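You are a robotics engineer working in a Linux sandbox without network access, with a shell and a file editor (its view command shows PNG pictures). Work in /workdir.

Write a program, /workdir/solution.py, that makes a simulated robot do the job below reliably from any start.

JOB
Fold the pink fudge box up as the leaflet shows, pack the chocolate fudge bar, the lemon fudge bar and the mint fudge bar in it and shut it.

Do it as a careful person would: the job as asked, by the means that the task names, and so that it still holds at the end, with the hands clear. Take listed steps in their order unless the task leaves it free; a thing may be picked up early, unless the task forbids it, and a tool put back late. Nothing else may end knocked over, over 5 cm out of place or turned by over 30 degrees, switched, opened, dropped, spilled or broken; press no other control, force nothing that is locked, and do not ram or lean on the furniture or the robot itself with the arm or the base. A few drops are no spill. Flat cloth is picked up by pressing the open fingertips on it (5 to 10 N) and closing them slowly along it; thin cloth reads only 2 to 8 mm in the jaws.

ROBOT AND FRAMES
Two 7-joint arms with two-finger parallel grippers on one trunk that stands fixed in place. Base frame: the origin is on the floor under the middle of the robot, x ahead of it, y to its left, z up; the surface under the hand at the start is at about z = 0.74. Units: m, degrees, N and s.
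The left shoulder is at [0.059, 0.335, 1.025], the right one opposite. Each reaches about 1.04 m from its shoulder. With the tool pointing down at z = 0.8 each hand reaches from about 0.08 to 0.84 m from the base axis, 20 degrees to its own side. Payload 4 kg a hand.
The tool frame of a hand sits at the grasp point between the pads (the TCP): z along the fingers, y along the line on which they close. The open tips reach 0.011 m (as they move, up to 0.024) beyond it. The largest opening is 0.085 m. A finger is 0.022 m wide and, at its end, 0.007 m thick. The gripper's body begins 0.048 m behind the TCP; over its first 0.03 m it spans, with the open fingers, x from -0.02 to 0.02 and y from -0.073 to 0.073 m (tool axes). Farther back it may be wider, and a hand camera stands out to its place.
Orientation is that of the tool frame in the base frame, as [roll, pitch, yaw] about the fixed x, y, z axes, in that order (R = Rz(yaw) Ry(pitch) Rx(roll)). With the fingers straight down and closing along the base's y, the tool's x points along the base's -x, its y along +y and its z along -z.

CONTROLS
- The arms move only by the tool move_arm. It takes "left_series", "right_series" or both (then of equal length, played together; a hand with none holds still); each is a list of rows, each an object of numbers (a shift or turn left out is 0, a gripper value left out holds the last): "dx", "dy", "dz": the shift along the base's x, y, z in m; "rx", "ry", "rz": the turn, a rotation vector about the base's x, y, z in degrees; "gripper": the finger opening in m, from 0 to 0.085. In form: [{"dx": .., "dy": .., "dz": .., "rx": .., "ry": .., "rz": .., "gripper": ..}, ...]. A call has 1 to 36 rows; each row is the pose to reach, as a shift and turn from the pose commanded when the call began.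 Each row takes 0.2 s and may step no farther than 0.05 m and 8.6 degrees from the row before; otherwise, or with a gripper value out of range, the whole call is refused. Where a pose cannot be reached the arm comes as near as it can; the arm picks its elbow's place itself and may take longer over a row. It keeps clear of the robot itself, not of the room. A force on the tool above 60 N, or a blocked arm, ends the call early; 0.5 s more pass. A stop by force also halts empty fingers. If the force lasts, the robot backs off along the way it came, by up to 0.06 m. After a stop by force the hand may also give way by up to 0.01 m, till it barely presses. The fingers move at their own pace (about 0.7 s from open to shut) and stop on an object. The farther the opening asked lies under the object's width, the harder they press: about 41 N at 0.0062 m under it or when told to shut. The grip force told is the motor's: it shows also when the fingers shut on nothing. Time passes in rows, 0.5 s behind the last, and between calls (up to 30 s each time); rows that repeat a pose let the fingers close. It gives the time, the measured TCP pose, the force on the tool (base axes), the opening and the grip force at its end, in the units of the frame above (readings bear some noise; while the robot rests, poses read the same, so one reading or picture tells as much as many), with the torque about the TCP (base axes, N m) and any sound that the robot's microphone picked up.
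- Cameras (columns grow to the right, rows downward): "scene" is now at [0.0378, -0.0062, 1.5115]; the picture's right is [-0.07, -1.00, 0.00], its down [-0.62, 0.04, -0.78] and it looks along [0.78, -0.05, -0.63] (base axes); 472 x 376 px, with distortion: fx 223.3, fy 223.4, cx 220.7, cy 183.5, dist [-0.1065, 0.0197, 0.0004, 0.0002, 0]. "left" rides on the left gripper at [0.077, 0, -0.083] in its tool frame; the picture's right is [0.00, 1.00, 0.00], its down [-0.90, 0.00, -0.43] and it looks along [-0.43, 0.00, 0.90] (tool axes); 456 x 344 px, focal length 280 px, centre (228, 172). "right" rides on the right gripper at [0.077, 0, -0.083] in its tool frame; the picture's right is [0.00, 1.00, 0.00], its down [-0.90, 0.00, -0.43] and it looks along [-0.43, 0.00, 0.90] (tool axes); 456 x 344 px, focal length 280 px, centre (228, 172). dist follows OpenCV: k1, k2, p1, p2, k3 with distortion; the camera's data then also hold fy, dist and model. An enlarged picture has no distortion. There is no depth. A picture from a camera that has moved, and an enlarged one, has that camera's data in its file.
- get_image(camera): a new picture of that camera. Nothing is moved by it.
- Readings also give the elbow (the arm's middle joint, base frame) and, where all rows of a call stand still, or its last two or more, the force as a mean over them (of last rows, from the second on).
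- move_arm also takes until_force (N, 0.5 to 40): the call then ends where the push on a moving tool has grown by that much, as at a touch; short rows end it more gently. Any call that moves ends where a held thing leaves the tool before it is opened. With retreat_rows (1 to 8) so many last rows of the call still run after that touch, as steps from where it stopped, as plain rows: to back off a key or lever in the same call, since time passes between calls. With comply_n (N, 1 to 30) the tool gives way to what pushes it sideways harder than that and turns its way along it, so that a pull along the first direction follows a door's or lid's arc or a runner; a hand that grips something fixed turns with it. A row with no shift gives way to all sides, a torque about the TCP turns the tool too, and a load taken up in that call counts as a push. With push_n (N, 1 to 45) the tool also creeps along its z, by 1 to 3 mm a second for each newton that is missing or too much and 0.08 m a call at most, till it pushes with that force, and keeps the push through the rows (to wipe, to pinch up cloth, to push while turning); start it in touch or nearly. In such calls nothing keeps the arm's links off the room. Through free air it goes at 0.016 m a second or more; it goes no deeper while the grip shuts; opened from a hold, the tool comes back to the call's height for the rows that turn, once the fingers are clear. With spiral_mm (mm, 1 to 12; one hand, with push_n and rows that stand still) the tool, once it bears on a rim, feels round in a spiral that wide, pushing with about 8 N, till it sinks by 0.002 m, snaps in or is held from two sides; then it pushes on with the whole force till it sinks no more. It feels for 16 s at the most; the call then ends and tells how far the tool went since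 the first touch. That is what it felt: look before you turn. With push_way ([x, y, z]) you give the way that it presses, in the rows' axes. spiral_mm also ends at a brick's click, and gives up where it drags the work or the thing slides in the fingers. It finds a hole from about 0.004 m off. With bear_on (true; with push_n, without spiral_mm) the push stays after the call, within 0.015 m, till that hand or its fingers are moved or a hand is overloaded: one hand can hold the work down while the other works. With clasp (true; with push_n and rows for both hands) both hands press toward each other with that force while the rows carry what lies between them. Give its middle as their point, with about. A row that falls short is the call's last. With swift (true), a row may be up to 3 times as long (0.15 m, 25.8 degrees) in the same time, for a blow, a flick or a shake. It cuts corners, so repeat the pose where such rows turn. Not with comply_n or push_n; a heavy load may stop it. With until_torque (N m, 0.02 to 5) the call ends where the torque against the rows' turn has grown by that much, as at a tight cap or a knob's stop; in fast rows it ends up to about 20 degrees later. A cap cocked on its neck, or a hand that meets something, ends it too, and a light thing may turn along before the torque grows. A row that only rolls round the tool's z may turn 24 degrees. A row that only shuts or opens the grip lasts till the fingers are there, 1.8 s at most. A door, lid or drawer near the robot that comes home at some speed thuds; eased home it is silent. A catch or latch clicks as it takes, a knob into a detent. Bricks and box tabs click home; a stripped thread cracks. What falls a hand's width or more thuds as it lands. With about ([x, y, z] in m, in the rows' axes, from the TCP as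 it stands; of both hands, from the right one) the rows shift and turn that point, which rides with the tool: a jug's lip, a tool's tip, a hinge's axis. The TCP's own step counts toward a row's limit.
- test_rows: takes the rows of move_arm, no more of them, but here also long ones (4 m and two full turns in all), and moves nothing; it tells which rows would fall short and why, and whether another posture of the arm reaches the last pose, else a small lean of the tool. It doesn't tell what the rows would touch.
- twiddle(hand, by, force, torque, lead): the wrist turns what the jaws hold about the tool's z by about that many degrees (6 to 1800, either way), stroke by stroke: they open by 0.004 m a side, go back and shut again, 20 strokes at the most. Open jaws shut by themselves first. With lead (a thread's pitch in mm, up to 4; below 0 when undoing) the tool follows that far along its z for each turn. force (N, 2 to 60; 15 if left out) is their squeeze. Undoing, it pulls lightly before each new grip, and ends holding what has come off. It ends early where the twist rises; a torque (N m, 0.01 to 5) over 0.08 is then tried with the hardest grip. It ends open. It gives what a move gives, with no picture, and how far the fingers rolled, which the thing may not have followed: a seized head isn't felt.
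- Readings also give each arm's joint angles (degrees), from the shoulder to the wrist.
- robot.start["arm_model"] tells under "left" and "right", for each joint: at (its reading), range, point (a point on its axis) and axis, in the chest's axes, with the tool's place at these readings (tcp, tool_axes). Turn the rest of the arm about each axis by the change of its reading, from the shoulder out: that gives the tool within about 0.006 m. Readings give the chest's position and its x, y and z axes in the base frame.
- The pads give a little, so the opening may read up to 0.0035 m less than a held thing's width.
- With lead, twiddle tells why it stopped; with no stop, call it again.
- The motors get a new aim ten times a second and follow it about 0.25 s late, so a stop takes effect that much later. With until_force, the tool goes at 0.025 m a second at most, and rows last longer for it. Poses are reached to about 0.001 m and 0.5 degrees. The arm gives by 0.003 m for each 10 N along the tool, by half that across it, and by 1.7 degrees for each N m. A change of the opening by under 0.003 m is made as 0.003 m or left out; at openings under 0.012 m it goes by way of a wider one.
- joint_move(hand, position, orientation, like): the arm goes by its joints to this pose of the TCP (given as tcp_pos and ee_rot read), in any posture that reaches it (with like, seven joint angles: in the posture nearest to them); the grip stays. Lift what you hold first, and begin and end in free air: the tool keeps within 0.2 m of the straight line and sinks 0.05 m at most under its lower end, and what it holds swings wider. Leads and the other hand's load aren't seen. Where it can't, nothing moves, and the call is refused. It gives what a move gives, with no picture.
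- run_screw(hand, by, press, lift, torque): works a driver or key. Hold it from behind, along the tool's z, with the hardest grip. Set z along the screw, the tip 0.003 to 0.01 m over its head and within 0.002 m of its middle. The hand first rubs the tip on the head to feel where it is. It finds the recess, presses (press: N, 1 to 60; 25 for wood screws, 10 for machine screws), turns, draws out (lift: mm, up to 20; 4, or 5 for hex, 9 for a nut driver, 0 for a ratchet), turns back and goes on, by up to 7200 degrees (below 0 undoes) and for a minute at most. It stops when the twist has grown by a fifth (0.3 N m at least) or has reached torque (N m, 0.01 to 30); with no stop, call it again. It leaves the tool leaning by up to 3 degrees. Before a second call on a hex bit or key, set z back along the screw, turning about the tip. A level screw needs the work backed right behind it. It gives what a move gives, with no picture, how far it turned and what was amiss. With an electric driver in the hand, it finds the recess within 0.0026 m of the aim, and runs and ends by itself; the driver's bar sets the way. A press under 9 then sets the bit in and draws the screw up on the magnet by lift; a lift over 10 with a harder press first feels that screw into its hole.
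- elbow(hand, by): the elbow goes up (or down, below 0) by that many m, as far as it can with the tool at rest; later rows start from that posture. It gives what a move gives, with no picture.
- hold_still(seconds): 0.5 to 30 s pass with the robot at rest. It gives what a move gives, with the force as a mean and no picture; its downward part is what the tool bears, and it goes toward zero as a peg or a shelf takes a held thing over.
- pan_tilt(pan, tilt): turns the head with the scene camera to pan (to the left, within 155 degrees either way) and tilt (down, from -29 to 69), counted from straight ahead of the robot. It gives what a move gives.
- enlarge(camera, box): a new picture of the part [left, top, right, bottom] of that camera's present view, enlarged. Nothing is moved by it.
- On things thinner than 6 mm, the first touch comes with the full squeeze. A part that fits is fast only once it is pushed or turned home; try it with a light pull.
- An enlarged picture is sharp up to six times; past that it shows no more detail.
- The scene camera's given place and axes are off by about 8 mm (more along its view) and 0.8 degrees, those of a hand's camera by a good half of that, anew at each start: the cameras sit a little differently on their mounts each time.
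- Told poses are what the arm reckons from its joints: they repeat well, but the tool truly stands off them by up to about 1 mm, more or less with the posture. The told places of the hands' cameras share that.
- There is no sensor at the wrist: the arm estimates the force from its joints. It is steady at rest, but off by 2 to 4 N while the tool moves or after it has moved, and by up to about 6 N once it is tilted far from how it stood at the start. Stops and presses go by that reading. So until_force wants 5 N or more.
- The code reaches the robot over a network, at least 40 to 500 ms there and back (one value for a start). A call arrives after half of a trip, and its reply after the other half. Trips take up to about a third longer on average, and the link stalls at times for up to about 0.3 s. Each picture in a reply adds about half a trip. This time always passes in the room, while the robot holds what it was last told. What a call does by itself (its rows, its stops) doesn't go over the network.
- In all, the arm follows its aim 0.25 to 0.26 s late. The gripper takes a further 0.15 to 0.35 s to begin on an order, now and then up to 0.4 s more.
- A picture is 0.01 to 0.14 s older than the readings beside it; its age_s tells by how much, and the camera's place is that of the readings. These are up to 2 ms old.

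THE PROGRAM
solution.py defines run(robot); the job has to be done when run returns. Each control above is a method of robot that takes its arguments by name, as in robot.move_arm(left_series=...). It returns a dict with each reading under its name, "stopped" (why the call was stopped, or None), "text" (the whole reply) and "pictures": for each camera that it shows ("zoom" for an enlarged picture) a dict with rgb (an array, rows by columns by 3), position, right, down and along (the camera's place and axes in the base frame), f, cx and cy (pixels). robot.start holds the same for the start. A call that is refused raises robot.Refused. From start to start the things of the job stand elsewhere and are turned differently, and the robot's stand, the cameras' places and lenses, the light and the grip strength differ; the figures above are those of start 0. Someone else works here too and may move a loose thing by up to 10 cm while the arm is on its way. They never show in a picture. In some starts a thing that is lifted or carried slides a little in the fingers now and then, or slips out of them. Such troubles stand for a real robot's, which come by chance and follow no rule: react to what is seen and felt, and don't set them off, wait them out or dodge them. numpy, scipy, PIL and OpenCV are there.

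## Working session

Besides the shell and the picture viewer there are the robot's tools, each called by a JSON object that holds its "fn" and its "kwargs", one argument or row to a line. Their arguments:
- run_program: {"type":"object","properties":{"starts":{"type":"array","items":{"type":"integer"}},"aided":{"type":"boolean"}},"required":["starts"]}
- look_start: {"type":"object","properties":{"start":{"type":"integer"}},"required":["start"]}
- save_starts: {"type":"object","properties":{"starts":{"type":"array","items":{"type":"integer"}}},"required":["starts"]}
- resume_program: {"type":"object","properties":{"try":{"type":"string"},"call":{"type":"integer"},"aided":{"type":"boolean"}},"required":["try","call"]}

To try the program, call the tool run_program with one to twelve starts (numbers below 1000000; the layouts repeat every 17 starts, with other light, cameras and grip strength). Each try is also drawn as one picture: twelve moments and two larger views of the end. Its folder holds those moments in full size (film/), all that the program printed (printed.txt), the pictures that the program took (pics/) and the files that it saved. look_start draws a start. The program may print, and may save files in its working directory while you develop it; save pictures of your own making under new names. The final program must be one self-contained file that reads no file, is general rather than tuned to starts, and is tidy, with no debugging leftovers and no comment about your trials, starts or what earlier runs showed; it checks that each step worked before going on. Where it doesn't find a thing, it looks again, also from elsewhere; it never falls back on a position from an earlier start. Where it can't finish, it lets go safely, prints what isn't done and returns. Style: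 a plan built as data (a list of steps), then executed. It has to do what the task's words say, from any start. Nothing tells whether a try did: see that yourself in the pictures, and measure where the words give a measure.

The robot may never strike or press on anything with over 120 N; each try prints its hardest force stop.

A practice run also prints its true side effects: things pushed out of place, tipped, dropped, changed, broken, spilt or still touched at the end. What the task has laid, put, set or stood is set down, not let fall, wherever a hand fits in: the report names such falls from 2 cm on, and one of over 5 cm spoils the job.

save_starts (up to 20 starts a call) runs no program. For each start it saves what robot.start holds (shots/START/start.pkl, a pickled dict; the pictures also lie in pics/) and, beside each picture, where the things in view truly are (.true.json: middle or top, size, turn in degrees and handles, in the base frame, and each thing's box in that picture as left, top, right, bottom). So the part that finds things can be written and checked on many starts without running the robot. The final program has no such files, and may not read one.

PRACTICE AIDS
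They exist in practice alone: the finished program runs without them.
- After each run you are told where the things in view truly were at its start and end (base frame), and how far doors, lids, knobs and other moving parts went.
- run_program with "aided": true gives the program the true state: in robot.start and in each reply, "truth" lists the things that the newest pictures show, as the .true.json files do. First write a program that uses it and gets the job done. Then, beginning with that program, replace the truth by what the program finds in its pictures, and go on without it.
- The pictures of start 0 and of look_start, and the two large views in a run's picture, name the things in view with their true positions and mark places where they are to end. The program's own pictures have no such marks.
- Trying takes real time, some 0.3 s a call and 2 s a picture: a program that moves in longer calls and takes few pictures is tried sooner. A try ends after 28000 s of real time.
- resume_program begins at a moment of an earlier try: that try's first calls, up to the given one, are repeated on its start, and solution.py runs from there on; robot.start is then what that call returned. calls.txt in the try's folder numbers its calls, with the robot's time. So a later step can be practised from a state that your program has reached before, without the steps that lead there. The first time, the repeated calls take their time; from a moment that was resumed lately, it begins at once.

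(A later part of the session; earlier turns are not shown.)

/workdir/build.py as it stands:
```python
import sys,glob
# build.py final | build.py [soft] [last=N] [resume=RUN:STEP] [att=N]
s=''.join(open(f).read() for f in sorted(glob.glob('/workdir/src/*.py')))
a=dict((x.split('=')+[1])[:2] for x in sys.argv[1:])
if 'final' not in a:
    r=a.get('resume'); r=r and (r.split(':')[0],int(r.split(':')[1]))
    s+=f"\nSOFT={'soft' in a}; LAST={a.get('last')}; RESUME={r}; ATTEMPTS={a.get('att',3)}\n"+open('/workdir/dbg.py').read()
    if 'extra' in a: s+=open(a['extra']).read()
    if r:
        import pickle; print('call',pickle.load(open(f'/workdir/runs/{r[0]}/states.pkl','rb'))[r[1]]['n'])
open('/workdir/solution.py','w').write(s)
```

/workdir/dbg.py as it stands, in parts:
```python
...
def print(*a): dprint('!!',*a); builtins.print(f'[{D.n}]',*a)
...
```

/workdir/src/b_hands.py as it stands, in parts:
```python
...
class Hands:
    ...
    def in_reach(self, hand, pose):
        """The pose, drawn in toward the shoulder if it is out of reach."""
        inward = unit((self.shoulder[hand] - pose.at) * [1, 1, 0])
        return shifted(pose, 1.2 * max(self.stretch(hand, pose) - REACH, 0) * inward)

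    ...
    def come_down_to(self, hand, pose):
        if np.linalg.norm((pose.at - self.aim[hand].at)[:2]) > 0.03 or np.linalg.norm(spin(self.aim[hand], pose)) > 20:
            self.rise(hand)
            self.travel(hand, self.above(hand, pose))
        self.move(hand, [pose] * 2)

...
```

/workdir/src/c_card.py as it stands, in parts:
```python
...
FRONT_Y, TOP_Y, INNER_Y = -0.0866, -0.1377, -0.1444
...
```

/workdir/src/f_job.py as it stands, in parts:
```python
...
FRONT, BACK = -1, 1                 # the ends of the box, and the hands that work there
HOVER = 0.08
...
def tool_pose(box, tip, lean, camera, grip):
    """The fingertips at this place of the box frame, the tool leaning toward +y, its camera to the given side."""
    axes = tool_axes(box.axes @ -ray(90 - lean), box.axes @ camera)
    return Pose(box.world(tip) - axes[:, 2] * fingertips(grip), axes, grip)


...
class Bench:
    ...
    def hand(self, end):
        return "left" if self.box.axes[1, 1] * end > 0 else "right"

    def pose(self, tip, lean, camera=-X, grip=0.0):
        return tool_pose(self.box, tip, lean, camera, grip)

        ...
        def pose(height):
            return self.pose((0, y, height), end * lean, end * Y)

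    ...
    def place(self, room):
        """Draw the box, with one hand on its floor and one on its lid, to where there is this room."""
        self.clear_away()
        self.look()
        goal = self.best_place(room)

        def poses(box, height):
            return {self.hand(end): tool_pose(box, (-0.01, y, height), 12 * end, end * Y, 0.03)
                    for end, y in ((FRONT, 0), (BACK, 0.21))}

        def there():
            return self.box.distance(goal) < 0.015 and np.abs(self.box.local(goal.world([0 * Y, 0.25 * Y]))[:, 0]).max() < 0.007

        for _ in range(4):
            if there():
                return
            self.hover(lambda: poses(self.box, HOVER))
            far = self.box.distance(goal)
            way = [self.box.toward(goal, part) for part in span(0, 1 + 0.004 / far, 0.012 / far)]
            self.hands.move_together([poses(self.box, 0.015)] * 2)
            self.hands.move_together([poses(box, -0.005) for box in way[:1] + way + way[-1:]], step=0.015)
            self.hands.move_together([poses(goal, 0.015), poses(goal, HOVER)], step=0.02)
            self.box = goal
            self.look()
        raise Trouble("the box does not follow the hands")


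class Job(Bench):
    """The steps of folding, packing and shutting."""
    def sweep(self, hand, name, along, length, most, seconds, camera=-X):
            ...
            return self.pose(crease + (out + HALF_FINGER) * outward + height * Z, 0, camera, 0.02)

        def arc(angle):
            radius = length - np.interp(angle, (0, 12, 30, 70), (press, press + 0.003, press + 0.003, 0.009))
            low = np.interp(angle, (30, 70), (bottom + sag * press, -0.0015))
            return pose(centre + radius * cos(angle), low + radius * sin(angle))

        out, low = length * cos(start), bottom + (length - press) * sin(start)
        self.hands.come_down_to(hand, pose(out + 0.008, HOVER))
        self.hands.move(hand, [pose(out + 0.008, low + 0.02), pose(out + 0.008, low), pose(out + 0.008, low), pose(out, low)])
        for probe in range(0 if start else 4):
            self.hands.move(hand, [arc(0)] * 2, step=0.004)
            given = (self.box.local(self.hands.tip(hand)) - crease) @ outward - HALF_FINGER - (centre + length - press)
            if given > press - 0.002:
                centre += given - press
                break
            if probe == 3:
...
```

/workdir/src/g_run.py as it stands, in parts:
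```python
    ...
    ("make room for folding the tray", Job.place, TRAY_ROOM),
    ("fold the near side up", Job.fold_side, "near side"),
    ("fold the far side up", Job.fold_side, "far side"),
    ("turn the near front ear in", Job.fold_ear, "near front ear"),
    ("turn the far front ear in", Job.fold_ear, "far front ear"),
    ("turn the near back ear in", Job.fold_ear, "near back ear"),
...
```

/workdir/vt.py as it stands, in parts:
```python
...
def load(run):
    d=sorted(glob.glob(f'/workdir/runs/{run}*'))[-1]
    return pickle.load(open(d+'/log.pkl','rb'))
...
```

```bash
cd /workdir; cat vt.py mont.py; cut -c1-230 runs/049_start9/dbg.txt | tail -80
```

```text
import pickle,sys,time,glob
exec(''.join(open(f).read() for f in sorted(glob.glob('/workdir/src/[a-g]_*.py'))))
np.set_printoptions(precision=2,suppress=True,linewidth=200,legacy="1.25")
def overlay(v,box,sc=2):
    im=cv2.resize(v.picture['rgb'][:,:,::-1]*(0.6+0.4*v.clear[...,None]),None,fx=sc,fy=sc,interpolation=cv2.INTER_CUBIC).clip(0,255).astype(np.uint8)
    ch,px,n=v.borders(box); su=v.support(box)[1]
    for p,s in zip(px,su): cv2.circle(im,tuple(int(round(k*16)) for k in ((p+.5)*sc-.5)),20,(255,0,0) if s>.5 else (0,255,255),-1,shift=4)
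    return im
def own(reading,h):
    R=Rotation.from_euler('xyz',reading[h+'_ee_rot'],degrees=True).as_matrix(); p=vec(*reading[h+'_tcp_pos'])
    return [(p+R@vec(0,y,z),r) for y,z,r in((0,.015,.018),(0,0,.02),(0,-.02,.024),(.04,-.035,.025),(-.04,-.035,.025))]
def mirror_of(yaw): return 1 if cos(yaw)<0 else -1
def survey(log):
    v=View(log[0]['pic'],np.zeros(6))
    b=v.search(Box(dict(x=.55,y=0,yaw=0),1),np.arange(0,360,5)); b=Box(b.values,mirror_of(b['yaw'])); b=v.fit(b)
    V={h:[View(l['pic'],np.zeros(6),own(l['reading'],h)) for l in log if l['cam']==h] for h in SIDE}
    return b,V
def load(run):
    d=sorted(glob.glob(f'/workdir/runs/{run}*'))[-1]
    return pickle.load(open(d+'/log.pkl','rb'))
def tbox(l,base=None):
    m=l['box'][1]; near='right' if m==1 else 'left'; v=dict(l['box'][0]); t=l['T']['pink fudge box']
    for n,q in l['T'].items():
        if 'now' in q and n.startswith('pink fudge box '): v[n[15:].replace('lid wing','wing').replace('lid flap','flap').replace(near,'near').replace('left','far').replace('right','far')]=q['now']
    v.update(x=t['centre'][0],y=t['centre'][1],yaw=v['yaw']+wrap(t['yaw']-v['yaw'])); return Box(v,m)
def lview(l): return View(l['pic'],l['error'],l['spheres'])
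def grid(ims,nc,w=472):
    ims=[cv2.resize(i,(w,int(w*.78)),interpolation=cv2.INTER_AREA) for i in ims]
    while len(ims)%nc: ims.append(ims[0]*0)
    cv2.imwrite('/workdir/v/m.png',np.vstack([np.hstack(ims[k:k+nc]) for k in range(0,len(ims),nc)]))
import sys,cv2,numpy as np,glob
# usage: mont.py run name1 name2 ... -> v/m.png
d=sorted(glob.glob('runs/%s*'%sys.argv[1]))[-1] if sys.argv[1]!='.' else sorted(glob.glob('runs/*'))[-1]
fs=[]
for n in sys.argv[2:]: fs+=sorted(glob.glob(f'{d}/{n}.png'))
nc=2 if len(fs)<=4 else 3 if len(fs)<=9 else 4
w=600 if nc==2 else 456 if nc==3 else 380; h=int(w*.77)
ims=[]
for f in fs:
    im=cv2.resize(cv2.imread(f),(w,h),interpolation=cv2.INTER_CUBIC); cv2.putText(im,f.split('/')[-1][:-4],(5,18),0,0.55,(255,0,0),2); ims.append(im)
while len(ims)%nc: ims.append(np.zeros_like(ims[0]))
cv2.imwrite('v/m.png',np.vstack([np.hstack(ims[i:i+nc]) for i in range(0,len(ims),nc)]))
print(d,len(fs))
   [22] l [35.  7.  5.] g33/4 F[-7. -1. 14.] r [ -6. 210.   5.] g30/2 F[-1. -1. 17.] err [9.4 1.3] 2.3  
   [23] l [41.  8. 28.] g30/0 F[-0. -1.  2.] r [ -5. 214.  28.] g30/0 F[-2.  0.  0.] err [11.2  2.7] 2.3  stopped in row 3 (left hand): the held thing left the tool; the commanded pose is now the measured one
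   [24] l [41.  9. 80.] g30/0 F[ 1. -0.  1.] r [ -4. 214.  80.] g30/0 F[-1. -1.  0.] err [11.2  2.7] 2.3  
  L[25] sup 212 1.00  err [-1.  -0.1] -0.2 
   [26] l [ 29.   5. 148.] g30/0 F[-0. -0.  1.] err [-1.  -0.1] -0.2  
   [27] l [-10.   0. 147.] g30/0 F[1. 1. 3.] err [-1.  -0.1] -0.2  
   [28] l [-10.  -0.  80.] g30/0 F[2. 0. 1.] err [-1.  -0.1] -0.2  
   [29] r [-10. 210.  80.] g30/0 F[-2.  1. -0.] err [-1.  -0.1] -0.2  
  L[30] sup 234 1.00  err [-0.9  0. ] -0.2 
   [31] l [-10.   0.  15.] g30/0 F[-0. -1.  1.] r [-10. 210.  15.] g30/0 F[-3. -0.  1.] err [-0.9  0. ] -0.2  
   [32] l [22.  4.  5.] g33/4 F[-5.  1. 15.] r [ -8. 209.   5.] g31/2 F[ 1. -1. 19.] err [6.  1.2] 1.8  
   [33] l [29.  4. 20.] g30/0 F[-0.  1.  0.] r [ -7. 212.  20.] g30/0 F[-2.  0.  0.] err [7.8 2.5] 1.8  stopped in row 3 (left hand): the held thing left the tool; the commanded pose is now the measured one
   [34] l [29.  5. 80.] g30/0 F[ 0. -0.  1.] r [ -7. 212.  81.] g30/0 F[-2.  0.  0.] err [7.8 2.5] 1.8  
  L[35] sup 217 1.00  err [-1.1  0.3] -0.1 
   [36] l [ 20.   1. 147.] g30/0 F[-1. -2.  0.] err [-1.1  0.3] -0.1  
   [37] l [ -9.  -0. 147.] g30/0 F[ 0. -1.  1.] err [-1.1  0.3] -0.1  
   [38] l [-11.  -0.  80.] g30/0 F[-1. -1.  2.] err [-1.1  0.3] -0.1  
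   [39] r [-10. 210.  81.] g30/0 F[-2.  2.  0.] err [-1.1  0.3] -0.1  
  L[40] sup 234 1.00  err [-1.   0.5] -0.1 
   [41] l [-10.   0.  14.] g30/0 F[0. 1. 1.] r [-10. 210.  15.] g30/0 F[-1.  1.  1.] err [-1.   0.5] -0.1  
   [42] l [12.  2.  5.] g33/4 F[-8. -1. 16.] r [ -9. 208.   5.] g31/3 F[ 2.  0. 20.] err [3.1 0. ] 0.9  
   [43] l [20.  2. 19.] g30/0 F[ 1. -0.  2.] r [ -8. 210.  20.] g30/0 F[-1. -1.  0.] err [3.9 1.2] 1.9  stopped in row 3 (left hand): the held thing left the tool; the commanded pose is now the measured one
   [44] l [20.  2. 80.] g30/0 F[-1. -0.  0.] r [ -9. 209.  81.] g30/0 F[-1.  1. -1.] err [3.9 1.2] 1.9  
  L[45] sup 220 1.00  err [-1.2  0.4] 0.6 
   [46] l [-10.  -1.  80.] g30/0 F[ 0. -0.  1.] err [-1.2  0.4] 0.6  
   [47] r [-10. 210.  80.] g30/0 F[-1.  0.  1.] err [-1.2  0.4] 0.6  
  L[48] sup 236 1.00  err [-1.2  0.6] 0.6 
   [49] l [-10.   0.  16.] g30/0 F[-0.  0. -0.] r [-10. 210.  15.] g30/0 F[-1. -1.  1.] err [-1.2  0.6] 0.6  
   [50] l [7. 1. 5.] g33/4 F[-9. -2. 14.] r [-10. 208.   5.] g32/4 F[ 3.  1. 20.] err [ 1.9 -0.1] 0.6  
   [51] l [15.  2. 28.] g30/0 F[-0. -1.  1.] r [ -9. 209.  28.] g30/0 F[-1.  1. -0.] err [3.9 0.2] 1.6  stopped in row 3 (left hand): the held thing left the tool; the commanded pose is now the measured one
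   [52] l [15.  1. 80.] g30/0 F[-0.  1.  1.] r [-10. 209.  80.] g30/0 F[-1.  1. -0.] err [3.9 0.2] 1.6  
  L[53] sup 221 1.00  err [-0.2 -0.1] 0.6 
!! Could not make room for folding the tray: the box does not follow the hands.
   [54] l [ 11.   1. 147.] g30/0 F[ 0.  1. -0.] err [-0.2 -0.1] 0.6  
   [55] l [ 150. -365.  257.] g30/0 F[-0. -1.  1.] err [-0.2 -0.1] 0.6  
   [56] r [-10. 210. 147.] g30/0 F[-1.  1. -0.] err [-0.2 -0.1] 0.6  
   [57] r [ 49. 670. 256.] g30/0 F[-1. -1. -0.] err [-0.2 -0.1] 0.6  
  L[58] sup 282 1.00  err [-0.1 -0. ] 0.6 
  P [0.514, 0.142, 174.421] -> [0.493, 0.142, 180] edge 0.40000000000000013
   [60] l [-10.   1. 147.] g30/0 F[ 2. -0.  2.] err [-0.1 -0. ] 0.6  
   [61] l [-10.  -0.  80.] g30/0 F[-0.  1.  1.] err [-0.1 -0. ] 0.6  
   [62] r [-10. 210. 147.] g30/0 F[-2.  1.  1.] err [-0.1 -0. ] 0.6  
   [63] r [-10. 210.  80.] g30/0 F[-2.  1.  0.] err [-0.1 -0. ] 0.6  
  L[64] sup 236 1.00  err [-0.1 -0. ] 0.6 
   [65] l [-10.  -0.  16.] g30/0 F[0. 0. 1.] r [-10. 210.  15.] g30/0 F[-3.  0. -0.] err [-0.1 -0. ] 0.6  
   [66] l [4. 0. 5.] g33/4 F[-7. -1. 10.] r [-10. 208.   5.] g32/3 F[ 3.  2. 21.] err [0.9 0.1] 0.6  
   [67] l [10.  0. 33.] g30/0 F[3. 1. 1.] r [-11. 210.  32.] g30/0 F[-1. -0. -1.] err [1.9 0.2] 0.6  stopped in row 4 (left hand): the held thing left the tool; the commanded pose is now the measured one
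   [68] l [11.  2. 81.] g30/0 F[ 0. -0.  0.] r [-10. 210.  81.] g30/0 F[-1.  0. -1.] err [1.9 0.2] 0.6  
  L[69] sup 222 1.00  err [-0.9 -0.3] -0.1 
   [70] l [-10.  -0.  79.] g30/0 F[-1.  1.  0.] err [-0.9 -0.3] -0.1  
   [71] r [-10. 210.  80.] g30/0 F[-2.  1. -0.] err [-0.9 -0.3] -0.1  
  L[72] sup 235 1.00  err [-1.  -0.3] -0.1 
   [73] l [-10.   0.  15.] g30/0 F[-0. -1.  2.] r [-10. 210.  15.] g30/0 F[-2.  0.  2.] err [-1.  -0.3] -0.1  
   [74] l [0. 1. 5.] g33/4 F[-8.  0. 12.] r [-10. 208.   5.] g32/3 F[ 3.  2. 20.] err [ 1.  -0.1] 0.9  
   [75] l [ 8.  0. 20.] g30/0 F[1. 1. 1.] r [ -9. 210.  19.] g30/0 F[-2. -0. -1.] err [2. 0.] 0.9  stopped in row 3 (left hand): the held thing left the tool; the commanded pose is now the measured one
   [76] l [ 8.  1. 81.] g30/0 F[ 0.  1. -0.] r [-10. 209.  81.] g30/0 F[-1.  1. -0.] err [2. 0.] 0.9  
  L[77] sup 223 1.00  err [-0.3 -0.2] 0.3 
   [78] l [-10.  -1.  80.] g30/0 F[1. 0. 0.] err [-0.3 -0.2] 0.3  
   [79] r [-10. 210.  80.] g30/0 F[-2.  1.  0.] err [-0.3 -0.2] 0.3  
  L[80] sup 234 1.00  err [-0.3 -0.2] 0.3 
   [81] l [-10.  -0.  15.] g30/0 F[0. 1. 1.] r [-10. 210.  15.] g30/0 F[-2. -1.  1.] err [-0.3 -0.2] 0.3  
   [82] l [-1. -0.  5.] g33/3 F[-8. -0. 15.] r [-10. 209.   5.] g32/4 F[ 3.  2. 19.] err [ 0.7 -0.1] 0.3  
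   [83] l [ 5.  1. 20.] g30/0 F[0. 1. 1.] r [-10. 210.  20.] g30/0 F[-2.  0. -0.] err [ 1.7 -0. ] 1.3  stopped in row 3 (left hand): the held thing left the tool; the commanded pose is now the measured one
   [84] l [ 6.  1. 80.] g30/0 F[-2. -0.  1.] r [-10. 210.  80.] g30/0 F[-1. -1.  1.] err [ 1.7 -0. ] 1.3  
  L[85] sup 224 1.00  err [-0.6 -0.1] 0.7 
   [86] l [-9. -0. 80.] g30/0 F[ 0. -2.  1.] err [-0.6 -0.1] 0.7  
   [87] r [-10. 210.  80.] g30/0 F[-0. -0.  0.] err [-0.6 -0.1] 0.7  
  L[88] sup 234 1.00  err [-0.6 -0.1] 0.7 
   [89] l [-9. -0. 15.] g30/0 F[-0.  0.  1.] r [ -9. 210.  15.] g30/0 F[-1.  1.  1.] err [-0.6 -0.1] 0.7  
   [90] l [-3. -0.  5.] g33/4 F[-7.  1. 12.] r [-10. 209.   5.] g32/4 F[ 3.  2. 20.] err [ 0.4 -0. ] 0.7  
   [91] l [ 3.  0. 25.] g30/0 F[ 1. -1.  1.] r [-10. 210.  24.] g30/0 F[-1. -0. -1.] err [ 0.4 -0. ] 0.7  stopped in row 3 (left hand): the held thing left the tool; the commanded pose is now the measured one
   [92] l [ 3.  0. 80.] g30/0 F[ 0. -0. -0.] r [-10. 210.  81.] g30/0 F[-1.  1. -1.] err [ 0.4 -0. ] 0.7  
  L[93] sup 225 1.00  err [-0.9 -0.2] 0.3 
!! Could not make room for folding the tray: the box does not follow the hands.
   [94] l [  2.   0. 148.] g30/0 F[ 1. -0.  1.] err [-0.9 -0.2] 0.3  
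   [95] l [ 127. -371.  256.] g30/0 F[-2.  0.  2.] err [-0.9 -0.2] 0.3  
   [96] r [-10. 210. 148.] g30/0 F[-2. -0. -1.] err [-0.9 -0.2] 0.3  
   [97] r [ 67. 667. 257.] g30/0 F[-1. -1.  0.] err [-0.9 -0.2] 0.3  
!! GAVE UP at 1 make room for folding the tray
!! t=151 err [-0.9 -0.2] 0.3 
```

```bash
cd /workdir; cut -c1-200 runs/049_start9/dbg.txt | sed -n 12,30p; echo; cut -c1-200 runs/049_start7/dbg.txt | grep -B1 -A3 -E "g3[1-9]/|  P" | head -50; echo;  cut -c1-200 runs/049_start13/dbg.txt | sed -n '12,200p' | grep -v "g30/0"
```

```text
   [17] l [-9. -1. 80.] g30/0 F[-0. -0.  1.] err [-0.6  0.2] 0.3  
   [18] r [-10. 210. 147.] g30/0 F[-2.  1.  1.] err [-0.6  0.2] 0.3  
   [19] r [-10. 210.  80.] g30/0 F[-2. -0.  2.] err [-0.6  0.2] 0.3  
  L[20] sup 237 1.00  err [-0.6  0.1] 0.3 
   [21] l [-10.  -0.  15.] g30/0 F[-1.  0.  1.] r [-10. 211.  14.] g30/0 F[-1.  1.  2.] err [-0.6  0.1] 0.3  
   [22] l [35.  7.  5.] g33/4 F[-7. -1. 14.] r [ -6. 210.   5.] g30/2 F[-1. -1. 17.] err [9.4 1.3] 2.3  
   [23] l [41.  8. 28.] g30/0 F[-0. -1.  2.] r [ -5. 214.  28.] g30/0 F[-2.  0.  0.] err [11.2  2.7] 2.3  stopped in row 3 (left hand): the held thing left the tool; the commanded pose is now the meas
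   [24] l [41.  9. 80.] g30/0 F[ 1. -0.  1.] r [ -4. 214.  80.] g30/0 F[-1. -1.  0.] err [11.2  2.7] 2.3  
  L[25] sup 212 1.00  err [-1.  -0.1] -0.2 
   [26] l [ 29.   5. 148.] g30/0 F[-0. -0.  1.] err [-1.  -0.1] -0.2  
   [27] l [-10.   0. 147.] g30/0 F[1. 1. 3.] err [-1.  -0.1] -0.2  
   [28] l [-10.  -0.  80.] g30/0 F[2. 0. 1.] err [-1.  -0.1] -0.2  
   [29] r [-10. 210.  80.] g30/0 F[-2.  1. -0.] err [-1.  -0.1] -0.2  
  L[30] sup 234 1.00  err [-0.9  0. ] -0.2 
   [31] l [-10.   0.  15.] g30/0 F[-0. -1.  1.] r [-10. 210.  15.] g30/0 F[-3. -0.  1.] err [-0.9  0. ] -0.2  
   [32] l [22.  4.  5.] g33/4 F[-5.  1. 15.] r [ -8. 209.   5.] g31/2 F[ 1. -1. 19.] err [6.  1.2] 1.8  
   [33] l [29.  4. 20.] g30/0 F[-0.  1.  0.] r [ -7. 212.  20.] g30/0 F[-2.  0.  0.] err [7.8 2.5] 1.8  stopped in row 3 (left hand): the held thing left the tool; the commanded pose is now the measur
   [34] l [29.  5. 80.] g30/0 F[ 0. -0.  1.] r [ -7. 212.  81.] g30/0 F[-2.  0.  0.] err [7.8 2.5] 1.8  
  L[35] sup 217 1.00  err [-1.1  0.3] -0.1 

  L[14] sup 281 1.00  err [0.  1.1] 0.1 
  P [0.537, 0.164, 20.919] -> [0.493, 0.174, 0] edge 0.40000000000000013
   [16] r [-10.   0. 147.] g30/0 F[ 0.  0. -0.] err [0.  1.1] 0.1  
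   [17] r [-11.  -1.  80.] g30/0 F[1. 1. 0.] err [0.  1.1] 0.1  
   [18] l [-10. 210. 148.] g30/0 F[-1. -1.  1.] err [0.  1.1] 0.1  
--
   [21] l [-10. 210.  15.] g30/0 F[-1. -0.  1.] r [-10.  -0.  15.] g30/0 F[-1.  0.  1.] err [0.1 1. ] 0.0  
   [22] l [-43. 217.   5.] g31/5 F[10. -1. 23.] r [23. 20.  5.] g31/2 F[-7. -3. 10.] err [ 7.9 11.5] -8.0  
   [23] l [-46. 217.  28.] g29/0 F[-1. -0.  0.] r [28. 21. 29.] g30/0 F[-0. -0. -1.] err [ 8.9 11.8] -8.0  stopped in row 3 (left hand): the held thing left the tool; the commanded pose is now the mea
   [24] l [-46. 218.  80.] g29/0 F[ 0. -2. -0.] r [29. 22. 79.] g30/0 F[1. 1. 1.] err [ 8.9 11.8] -8.0  
  L[25] sup 216 1.00  err [0.2 0.8] -0.3 
--
   [31] l [-10. 210.  15.] g29/0 F[ 0. -1.  0.] r [-10.   1.  15.] g30/0 F[-0. -0.  1.] err [0.3 0.7] -0.3  
   [32] l [-24. 211.   5.] g31/5 F[11. -0. 23.] r [16.  7.  5.] g31/2 F[-6. -0. 10.] err [5.7 4. ] -4.3  
   [33] l [-27. 212.  28.] g29/0 F[-1. -1. -0.] r [22.  8. 28.] g30/0 F[-0. -0.  0.] err [5.7 4. ] -4.3  stopped in row 3 (left hand): the held thing left the tool; the commanded pose is now the measu
   [34] l [-27. 212.  80.] g29/0 F[-1. -0. -1.] r [21.  8. 80.] g30/0 F[ 1.  1. -1.] err [5.7 4. ] -4.3  
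  L[35] sup 211 1.00  err [0.4 0.4] -0.3 
--
   [39] l [-10. 209.  15.] g29/0 F[ 0. -1.  0.] r [-10.  -0.  14.] g30/0 F[1. 1. 0.] err [0.4 0.4] -0.3  
   [40] l [-15. 210.   5.] g31/6 F[ 8.  0. 22.] r [12.  4.  5.] g31/2 F[-7.  1. 10.] err [3.2 1.9] -1.3  
   [41] l [-18. 211.  27.] g29/0 F[-0. -0.  0.] r [16.  3. 27.] g30/0 F[-0.  0.  1.] err [3.2 1.9] -2.3  stopped in row 3 (left hand): the held thing left the tool; the commanded pose is now the measu
   [42] l [-18. 211.  80.] g29/0 F[-1. -0. -0.] r [16.  3. 80.] g30/0 F[-0.  1. -0.] err [3.2 1.9] -2.3  
  L[43] sup 213 1.00  err [0.2 0.9] -0.6 
--
   [47] l [-10. 210.  15.] g29/0 F[-0.  0. -1.] r [-10.  -0.  15.] g30/0 F[ 0. -1.  1.] err [0.2 0.8] -0.6  
   [48] l [-12. 209.   5.] g31/6 F[ 9. -0. 23.] r [9. 2. 5.] g31/2 F[-7. -1.  9.] err [1.1 1. ] -0.6  
   [49] l [-14. 209.  32.] g29/0 F[ 1. -0.  0.] r [13.  1. 31.] g30/0 F[0. 1. 0.] err [2.1 1.1] -0.6  stopped in row 4 (left hand): the held thing left the tool; the commanded pose is now the measured
   [50] l [-15. 210.  81.] g29/0 F[-0.  0. -0.] r [13.  2. 80.] g30/0 F[ 0.  1. -1.] err [2.1 1.1] -0.6  
  L[51] sup 214 1.00  err [0.7 0.8] -0.0 
--
  L[56] sup 281 1.00  err [0.6 0.8] 0.0 
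  P [0.515, 0.174, 6.957] -> [0.493, 0.174, 0] edge 0.40000000000000013
   [58] r [-10.   1. 147.] g30/0 F[0. 0. 0.] err [0.6 0.8] 0.0  
   [59] r [-10.  -0.  80.] g30/0 F[ 0. -1.  1.] err [0.6 0.8] 0.0  
   [60] l [-11. 210. 147.] g29/0 F[ 1.  0. -1.] err [0.6 0.8] 0.0  
--
   [63] l [-10. 210.  15.] g29/0 F[-1.  0.  1.] r [-10.  -0.  14.] g30/0 F[1. 0. 1.] err [0.7 0.8] -0.0  
   [64] l [-11. 209.   5.] g31/5 F[ 9.  1. 21.] r [7. 2. 5.] g31/2 F[-7. -1.  9.] err [0.7 0.8] -1.0  
   [65] l [-14. 209.  81.] g29/0 F[-1.  0.  1.] r [11.  2. 81.] g30/0 F[ 1.  1. -1.] err [1.7 0.9] -1.0  
  L[66] sup 216 1.00  err [0.1 0.5] -0.3 
   [67] r [-10.   0.  80.] g30/0 F[1. 1. 0.] err [0.1 0.5] -0.3  
--
   [70] l [-10. 210.  15.] g29/0 F[-1.  0.  1.] r [-10.   0.  15.] g30/0 F[0. 0. 0.] err [0.1 0.5] -0.3  
   [71] l [-11. 209.   5.] g31/6 F[ 8.  0. 20.] r [6. 1. 5.] g31/2 F[-7.  1. 10.] err [1.1 0.6] -0.3  
   [72] l [-12. 209.  81.] g29/0 F[ 1. -0. -1.] r [10.  1. 80.] g30/0 F[-0.  1.  0.] err [1.1 0.6] -1.3  
  L[73] sup 217 1.00  err [0.2 0.7] -0.8 
   [74] r [-10.  -0.  80.] g30/0 F[0. 0. 1.] err [0.2 0.7] -0.8  
--
   [77] l [-10. 210.  15.] g29/0 F[1. 1. 1.] r [-10.   0.  15.] g30/0 F[-1.  1.  1.] err [0.2 0.6] -0.8  
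   [78] l [-10. 209.   5.] g31/5 F[ 7.  1. 21.] r [5. 1. 5.] g31/2 F[-6.  0. 10.] err [1.2 0.7] -0.8  

  L[20] sup 240 1.00  err [-0.5 -1.3] 0.4 
   [22] l [ 24. -29.   5.] g31/2 F[-1.  4. 14.] r [ 33. 180.   4.] g31/2 F[-5.  5. 11.] err [ 19.5 -24.3] -0.6  
  L[24] sup 232 1.00  err [-0.1 -0.9] -0.5 
  L[27] sup 235 1.00  err [-0.1 -0.8] -0.5 
   [29] l [ 1. -5.  5.] g31/3 F[-3.  1. 14.] r [  6. 205.   4.] g32/4 F[-6. -0. 13.] err [ 5.8 -4.9] -0.5  
  L[32] sup 234 1.00  err [-0.4 -1.1] 0.3 
  L[35] sup 234 1.00  err [-0.4 -1.1] 0.3 
   [37] l [-8.  0.  5.] g31/3 F[-1. -1. 13.] r [ -7. 210.   4.] g32/3 F[-6.  3. 13.] err [-0.4 -1.1] 0.3  
  L[40] sup 234 1.00  err [-0.7 -1. ] -0.5 
S2 [40] t=70 fold the near side up
   [45] r [ -0.  19. 150.] g0/23 F[-2. -0.  0.] err [-0.7 -1. ] -0.5  
   [46] r [  0.  20. 101.] g0/23 F[-2.  1. -0.] err [-0.7 -1. ] -0.5  
  L[47] sup 242 1.00  err [-0.7 -1.1] -0.5 
   [48] r [-0. 20.  9.] g0/18 F[-2. -1.  0.] err [-0.7 -1.1] -0.5  
   [49] r [-2. 19.  9.] g0/18 F[10.  7. 32.] err [-1.7 -2. ] 0.5  
  L[50] sup 240 1.00  err [-0.3 -1. ] 0.5 
   [51] l [151. -21. 147.] g20/0 F[ 2. -1.  2.] err [-1.3 -2. ] 0.5  
   [52] l [152. -20.  79.] g20/0 F[2. 0. 3.] err [-1.3 -2. ] 0.5  
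   [53] l [144. -20.  -6.] g20/0 F[ 2. -1.  0.] err [-1.3 -2. ] 0.5  
   [54] l [139. -21.  -5.] g20/0 F[ 9. -3.  2.] err [-4.3 -3. ] -0.5  
   [55] l [136. -21.  -5.] g20/0 F[14. -4.  4.] err [-7.3 -2. ] -0.5  
   [56] l [ 52. -18.  25.] g20/0 F[ 9.  0. 15.] err [-12.3  -1.9] -1.5 nbe=-12 ns=142 nfe=-12 
   [57] l [ 50. -18.  24.] g20/0 F[ 6.  1. 12.] err [-12.3  -1.9] -1.5 nbe=-25 ns=145 nfe=-25 
   [58] l [138. -20.  79.] g20/0 F[2. 0. 2.] err [-12.3  -1.9] -1.5 nbe=-11 ns=86 nfe=-11 
   [59] l [138. -20. 145.] g20/0 F[2. 0. 0.] err [-12.3  -1.9] -1.5 nbe=-11 ns=86 nfe=-11 
   [60] l [ 193. -443.  254.] g20/0 F[ 1. -0.  0.] err [-12.3  -1.9] -1.5 nbe=-11 ns=86 nfe=-11 
  L[61] sup 317 0.78 near side 85/86 err [-0.5 -1.3] -0.3 nbe=-11 ns=86 nfe=-11
S3 [61] t=125 fold the far side up
   [62] l [-98. -37. 147.] g20/0 F[0. 0. 0.] err [-0.5 -1.3] -0.3 nbe=-11 ns=86 nfe=-11 
   [63] l [-136.  -25.   98.] g20/0 F[ 2. -0. -1.] err [-0.5 -1.3] -0.3 nbe=-11 ns=86 nfe=-11 left hand out of reach, approached as far as the arm can: row 3 (row 3: joint 4 at its end (1 is at the sh
!! Could not fold the far side up: a pose was out of reach.
   [64] l [-102.  -36.  146.] g20/0 F[1. 1. 4.] err [-0.5 -1.3] -0.3 nbe=-11 ns=86 nfe=-11 
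   [65] l [ 215. -438.  256.] g20/0 F[ 1. -0.  0.] err [-0.5 -1.3] -0.3 nbe=-11 ns=86 nfe=-11 
   [66] r [13. 22. 11.] g0/23 F[-1. -1.  1.] err [7.5 0.8] -0.3 nbe=-11 ns=86 nfe=-11 
   [67] r [13. 22. 62.] g0/23 F[-2. -2. -1.] err [7.5 0.8] -0.3 nbe=-11 ns=86 nfe=-11 
   [68] r [ 13.  22. 151.] g0/23 F[-3. -2. -1.] err [7.5 0.8] -0.3 nbe=-11 ns=86 nfe=-11 
   [69] r [200. 601. 256.] g0/23 F[-0. -1. -1.] err [7.5 0.8] -0.3 nbe=-11 ns=86 nfe=-11 
   [70] r [  0.  20. 150.] g0/23 F[-3. -0. -1.] err [7.5 0.8] -0.3 nbe=-11 ns=86 nfe=-11 
   [71] r [ 0. 20. 99.] g0/23 F[-2. -1. -1.] err [7.5 0.8] -0.3 nbe=-11 ns=86 nfe=-11 
  L[72] sup 321 0.79  err [-0.5 -1.3] -0.4 nbe=-11 ns=86 nfe=-11
   [73] r [ 1. 19.  9.] g0/18 F[-3. -2.  1.] err [-0.5 -1.3] -0.4 nbe=-11 ns=86 nfe=-11 
   [74] r [-1. 19.  8.] g0/18 F[10.  7. 33.] err [-1.5 -2.3] -0.4 nbe=-11 ns=86 nfe=-11 
  L[75] sup 319 0.79  err [-0.2 -1.5] -0.4 nbe=-11 ns=86 nfe=-11
   [76] l [-104.  -36.  146.] g20/0 F[ 2. -0.  0.] err [-1.2 -1.5] -0.4 nbe=-11 ns=86 nfe=-11 
   [77] l [-144.  -22.   87.] g20/0 F[-0. -1.  2.] err [-1.2 -1.5] 0.6 nbe=-11 ns=86 nfe=-11 left hand out of reach, approached as far as the arm can: row 3 (row 3: joint 4 at its end (1 is at the sho
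!! Could not fold the far side up: a pose was out of reach.
   [78] l [-108.  -34.  147.] g20/0 F[1. 1. 2.] err [-1.2 -1.5] 0.6 nbe=-11 ns=86 nfe=-11 
   [79] l [ 206. -441.  257.] g20/0 F[ 1.  0. -0.] err [-2.2 -2.5] 0.6 nbe=-11 ns=86 nfe=-11 
   [80] r [ 2. 22. 14.] g0/23 F[-2.  0. -2.] err [-1.2 -0.5] 0.6 nbe=-11 ns=86 nfe=-11 
   [81] r [ 2. 21. 65.] g0/22 F[-2. -0. -1.] err [-1.2 -0.5] 0.6 nbe=-11 ns=86 nfe=-11 
   [82] r [  2.  22. 150.] g0/23 F[-2. -1.  1.] err [-1.2 -0.5] 0.6 nbe=-11 ns=86 nfe=-11 
   [83] r [196. 600. 256.] g0/23 F[-0. -0. -0.] err [-1.2 -0.5] 0.6 nbe=-11 ns=86 nfe=-11 
!! GAVE UP at 3 fold the far side up
!! t=179 err [-1.2 -0.5] 0.6 nbe=-11 ns=86 nfe=-11
```

```bash
cd /workdir; cat lay.py; python3 - <<'E'
import json,glob
for i in range(17):
    t=json.load(open(glob.glob(f'shots/{i}/pics/*scene*.true.json')[0]))
    t=t if isinstance(t,list) else t.get('things',t)
    d={q['name']:q for q in t}
    b=d['pink fudge box']
    print(i,[round(x,3) for x in b['centre'][:2]],round(b['yaw']),' | '.join(f"{n[:5]} {q['centre'][0]:.2f},{q['centre'][1]:.2f}" for n,q in d.items() if not n.startswith('pink')))
E
```

```text
import pickle,json,glob,numpy as np
def layout(i):
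    T={}
    for f in glob.glob(f'shots/{i}/pics/*.true.json'):
        d=json.load(open(f)); d=d if isinstance(d,list) else d.get('things',d)
        for t in d: T.setdefault(t['name'],t)
    return T
0 [0.633, 0.13] 179 choco 0.79,0.22 | lemon 0.81,0.07 | mint  0.82,-0.29 | cake  0.60,-0.40
1 [0.518, 0.077] 168 choco 0.74,0.26 | lemon 0.75,0.08 | mint  0.74,-0.18 | cake  0.48,-0.34
2 [0.589, -0.007] 155 choco 0.80,0.19 | lemon 0.81,-0.01 | mint  0.79,-0.14
3 [0.539, 0.253] -179 choco 0.69,0.28 | lemon 0.70,0.12 | mint  0.69,-0.03
4 [0.607, 0.24] 165 choco 0.82,0.26 | lemon 0.81,0.10 | mint  0.80,-0.14 | cake  0.60,-0.36
5 [0.541, 0.046] -162 choco 0.76,0.14 | lemon 0.78,-0.24 | mint  0.74,-0.10 | cake  0.48,-0.34
6 [0.537, 0.161] 3 choco 0.74,0.29 | lemon 0.77,0.14 | mint  0.67,-0.16 | cake  0.48,-0.29
7 [0.537, 0.165] 21 choco 0.73,0.13 | lemon 0.72,-0.09 | mint  0.60,-0.13 | cake  0.55,-0.41
8 [0.602, 0.224] 175 choco 0.76,0.22 | lemon 0.75,0.08 | mint  0.74,-0.07
9 [0.545, 0.142] 168 choco 0.75,0.28 | lemon 0.76,0.07 | mint  0.73,-0.07 | cake  0.48,-0.36
10 [0.554, 0.184] 24 choco 0.79,0.25 | lemon 0.65,-0.09 | mint  0.67,-0.23 | cake  0.55,-0.46
11 [0.56, 0.008] 161 choco 0.75,0.20 | lemon 0.76,0.06 | mint  0.76,-0.23 | cake  0.55,-0.34
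12 [0.606, 0.15] 156 choco 0.81,0.32 | lemon 0.80,0.15 | mint  0.81,-0.06 | cake  0.60,-0.31
13 [0.631, 0.049] -177 choco 0.85,0.26 | lemon 0.85,0.03 | mint  0.85,-0.12 | cake  0.65,-0.40
14 [0.611, 0.097] 148 choco 0.80,0.29 | lemon 0.81,0.09 | mint  0.80,-0.03 | cake  0.60,-0.29
15 [0.592, 0.148] -179 choco 0.74,0.19 | lemon 0.76,0.04 | mint  0.73,-0.23 | cake  0.48,-0.34
16 [0.571, -0.003] 173 choco 0.81,0.16 | lemon 0.81,0.01 | mint  0.81,-0.13 | lette 0.68,0.49 | lette 0.74,0.49
```

```bash
cd /workdir; python3 - <<'E'
import re
s=open('src/f_job.py').read()
s=s.replace('''        def poses(box, height):
            return {self.hand(end): tool_pose(box, (-0.01, y, height), 12 * end, end * Y, 0.03)
                    for end, y in ((FRONT, 0), (BACK, 0.21))}
''','''        def poses(box, height):
            return {self.hand(end): tool_pose(box, (0, y, height), 0, end * Y, 0)
                    for end, y in ((FRONT, 0 if box["front wall"] else TOP_Y), (BACK, 0.28))}
''')
s=s.replace("poses(box, -0.005) for box in way","poses(box, -0.004) for box in way")
s=s.replace("self.hands.come_down_to(hand, pose(out + 0.008, HOVER))","self.hands.come_down_to(hand, self.hands.in_reach(hand, pose(out + 0.008, HOVER)))")
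open('src/f_job.py','w').write(s)
s=open('src/g_run.py').read()
s=s.replace('''    ("fold the near side up", Job.fold_side, "near side"),
    ("fold the far side up", Job.fold_side, "far side"),
''','''    ("fold the far side up", Job.fold_side, "far side"),
    ("fold the near side up", Job.fold_side, "near side"),
''')
open('src/g_run.py','w').write(s)
E
python3 build.py soft att=1
```

```text
(no output)
```

{"fn": "run_program", "kwargs": {
  "starts": [7,13],
  "aided": true
}}

```text
start 7: the program ran to its end; ended at 77 s after 51 calls; force stops 0; side effects: none; picture: runs/050_start7/film.png
truly, at the start (base frame, m): pink fudge box middle [0.537, 0.165, 0.741], turned 21.0 degrees; chocolate fudge bar middle [0.73, 0.133, 0.753], turned 130.0 degrees; pink fudge box inside top [0.536, 0.166, 0.743], turned 21.0 degrees; lemon fudge bar middle [0.725, -0.094, 0.753], turned 83.0 degrees; mint fudge bar middle [0.598, -0.132, 0.753], turned 103.0 degrees; cake pillar middle [0.48, -0.345, 0.767], turned -90.0 degrees; cake pillar middle [0.548, -0.345, 0.767], turned -90.0 degrees; pink fudge box back wall middle [0.498, 0.27, 0.741], turned to 0.0 degrees (shut 90.0, open 0.0); pink fudge box lid middle [0.46, 0.37, 0.741], turned to 0.0 degrees (shut 90.0, open 0.0); cake pillar middle [0.48, -0.407, 0.767], turned -90.0 degrees; cake pillar middle [0.548, -0.407, 0.767], turned -90.0 degrees; pink fudge box left back ear middle [0.398, 0.232, 0.741], turned to 0.0 degrees (shut 90.0, open 0.0); pink fudge box left lid wing middle [0.368, 0.339, 0.741], turned to 0.0 degrees (shut 90.0, open 0.0); pink fudge box left front ear middle [0.477, 0.022, 0.741], turned to -0.0 degrees (shut 90.0, open 0.0); pink fudge box inner wall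 middle [0.597, 0.006, 0.741], turned to 0.0 degrees (shut 90.0, open 0.0); pink fudge box right lid wing middle [0.549, 0.407, 0.741], turned to 0.0 degrees (shut 90.0, open 0.0)
truly, at the end (base frame, m): pink fudge box middle [0.499, 0.175, 0.742], turned 1.0 degrees; chocolate fudge bar middle [0.73, 0.133, 0.753], turned 130.0 degrees; pink fudge box inside top [0.499, 0.177, 0.743], turned 1.0 degrees; lemon fudge bar middle [0.725, -0.094, 0.753], turned 83.0 degrees; mint fudge bar middle [0.598, -0.132, 0.753], turned 103.0 degrees; small cake tier middle [0.49, -0.485, 0.764], turned -90.0 degrees; cake pillar middle [0.48, -0.407, 0.767], turned -90.0 degrees; pink fudge box lid flap middle [0.494, 0.497, 0.742], turned to 0.2 degrees (shut 90.0, open 0.0); pink fudge box left lid wing middle [0.399, 0.396, 0.742], turned to 0.1 degrees (shut 90.0, open 0.0); cake pillar middle [0.548, -0.407, 0.767], turned -90.0 degrees; cake pillar middle [0.48, -0.345, 0.767], turned -90.0 degrees; pink fudge box lid middle [0.496, 0.394, 0.741], turned to -0.0 degrees (shut 90.0, open 0.0); cake pillar middle [0.548, -0.345, 0.767], turned -90.0 degrees; letter o tile middle [0.628, 0.543, 0.753], turned -81.0 degrees; pink fudge box right lid wing middle [0.593, 0.399, 0.742], turned to 0.2 degrees (shut 90.0, open 0.0); letter r tile middle [0.628, 0.6, 0.753], turned -86.0 degrees
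truly, parts that move: pink fudge box back wall turns from 90 (shut) to 0 (open) degrees: 0 at the start, 0 to 0 on the way, 0 at the end; pink fudge box lid turns from 90 (shut) to 0 (open) degrees: 0 at the start, -0.1 to 0 on the way, -0 at the end; pink fudge box left back ear turns from 90 (shut) to 0 (open) degrees: 0 at the start, 0 to 0 on the way, 0 at the end; pink fudge box left lid wing turns from 90 (shut) to 0 (open) degrees: 0 at the start, 0 to 0.1 on the way, 0.1 at the end; pink fudge box left front ear turns from 90 (shut) to 0 (open) degrees: -0 at the start, -0 to 0.1 on the way, 0.1 at the end; pink fudge box inner wall turns from 90 (shut) to 0 (open) degrees: 0 at the start, 0 to 0.3 on the way, 0.2 at the end; pink fudge box right lid wing turns from 90 (shut) to 0 (open) degrees: 0 at the start, 0 to 0.2 on the way, 0.2 at the end; pink fudge box lid flap turns from 90 (shut) to 0 (open) degrees: -0 at the start, -0 to 0.2 on the way, 0.2 at the end
[47] Could not make room for folding the tray: the box does not follow the hands.
[51] GAVE UP at 1 make room for folding the tray
[51] t=77 err [0.4 0.6] -0.3

start 13: the program ran to its end; ended at 431 s after 164 calls; force stops 0; side effects: none; picture: runs/050_start13/film.png
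truly, at the start (base frame, m): pink fudge box middle [0.631, 0.049, 0.741], turned -177.0 degrees; chocolate fudge bar middle [0.851, 0.257, 0.753], turned -70.0 degrees; pink fudge box inside top [0.631, 0.047, 0.743], turned -177.0 degrees; lemon fudge bar middle [0.852, 0.029, 0.753], turned 103.0 degrees; mint fudge bar middle [0.85, -0.125, 0.753], turned -90.0 degrees; pink fudge box right lid wing middle [0.545, -0.178, 0.741], turned to 0.0 degrees (shut 90.0, open 0.0); pink fudge box right back ear middle [0.529, -0.068, 0.741], turned to 0.0 degrees (shut 90.0, open 0.0); pink fudge box inner wall middle [0.623, 0.218, 0.741], turned to -0.0 degrees (shut 90.0, open 0.0); pink fudge box lid middle [0.641, -0.17, 0.741], turned to 0.0 degrees (shut 90.0, open 0.0); pink fudge box wall top middle [0.625, 0.19, 0.741], turned to -0.0 degrees (shut 90.0, open 0.0); pink fudge box lid flap middle [0.646, -0.272, 0.741], turned to 0.0 degrees (shut 90.0, open 0.0); pink fudge box right front ear middle [0.519, 0.156, 0.741], turned to -0.0 degrees (shut 90.0, open 0.0); pink fudge box front wall middle [0.626, 0.161, 0.741], turned to -0.0 degrees (shut 90.0, open 0.0); cake pillar middle [0.58, -0.395, 0.767], turned -90.0 degrees; pink fudge box back wall middle [0.636, -0.063, 0.741], turned to -0.0 degrees (shut 90.0, open 0.0); cake pillar middle [0.648, -0.395, 0.767], turned -90.0 degrees
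truly, at the end (base frame, m): pink fudge box middle [0.6, 0.081, 0.741], turned -179.0 degrees; chocolate fudge bar middle [0.851, 0.257, 0.753], turned -70.0 degrees; pink fudge box inside top [0.6, 0.079, 0.743], turned -179.0 degrees; lemon fudge bar middle [0.852, 0.029, 0.753], turned 103.0 degrees; mint fudge bar middle [0.85, -0.125, 0.753], turned -90.0 degrees; cake pillar middle [0.58, -0.457, 0.767], turned -90.0 degrees; small cake tier middle [0.59, -0.535, 0.764], turned -90.0 degrees; cake pillar middle [0.58, -0.395, 0.767], turned -90.0 degrees; cake pillar middle [0.648, -0.457, 0.767], turned -90.0 degrees; cake pillar middle [0.648, -0.395, 0.767], turned -90.0 degrees; letter o tile middle [0.728, 0.493, 0.753], turned -81.0 degrees; letter r tile middle [0.728, 0.55, 0.753], turned -86.0 degrees; pink fudge box wall top middle [0.598, 0.2, 0.785], turned to 30.8 degrees (shut 90.0, open 0.0); pink fudge box lid flap middle [0.606, -0.241, 0.742], turned to 0.1 degrees (shut 90.0, open 0.0)
truly, parts that move: pink fudge box right lid wing turns from 90 (shut) to 0 (open) degrees: 0 at the start, 0 to 0.1 on the way, 0.1 at the end; pink fudge box right back ear turns from 90 (shut) to 0 (open) degrees: 0 at the start, -23.7 to 148.6 on the way, 87 at the end; pink fudge box inner wall turns from 90 (shut) to 0 (open) degrees: -0 at the start, -0 to 122.9 on the way, 72.5 at the end; pink fudge box lid turns from 90 (shut) to 0 (open) degrees: 0 at the start, -0.4 to 0.1 on the way, -0 at the end; pink fudge box wall top turns from 90 (shut) to 0 (open) degrees: -0 at the start, -0.2 to 57.4 on the way, 30.8 at the end; pink fudge box lid flap turns from 90 (shut) to 0 (open) degrees: 0 at the start, 0 to 0.1 on the way, 0.1 at the end; pink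 fudge box right front ear turns from 90 (shut) to 0 (open) degrees: -0 at the start, -23.8 to 150.5 on the way, 88.1 at the end; pink fudge box front wall turns from 90 (shut) to 0 (open) degrees: -0 at the start, -0 to 91.3 on the way, 51.6 at the end
[160] Could not roll the inner wall over and lock it: the front wall stands at 52 degrees only.
[164] GAVE UP at 9 roll the inner wall over and lock it
[164] t=431 err [3.5 0.4] 0.2 nbe=87 ns=86 fbe=86 nfe=88 fs=85 fw=52 wt=31 iw=72 ffe=88
```

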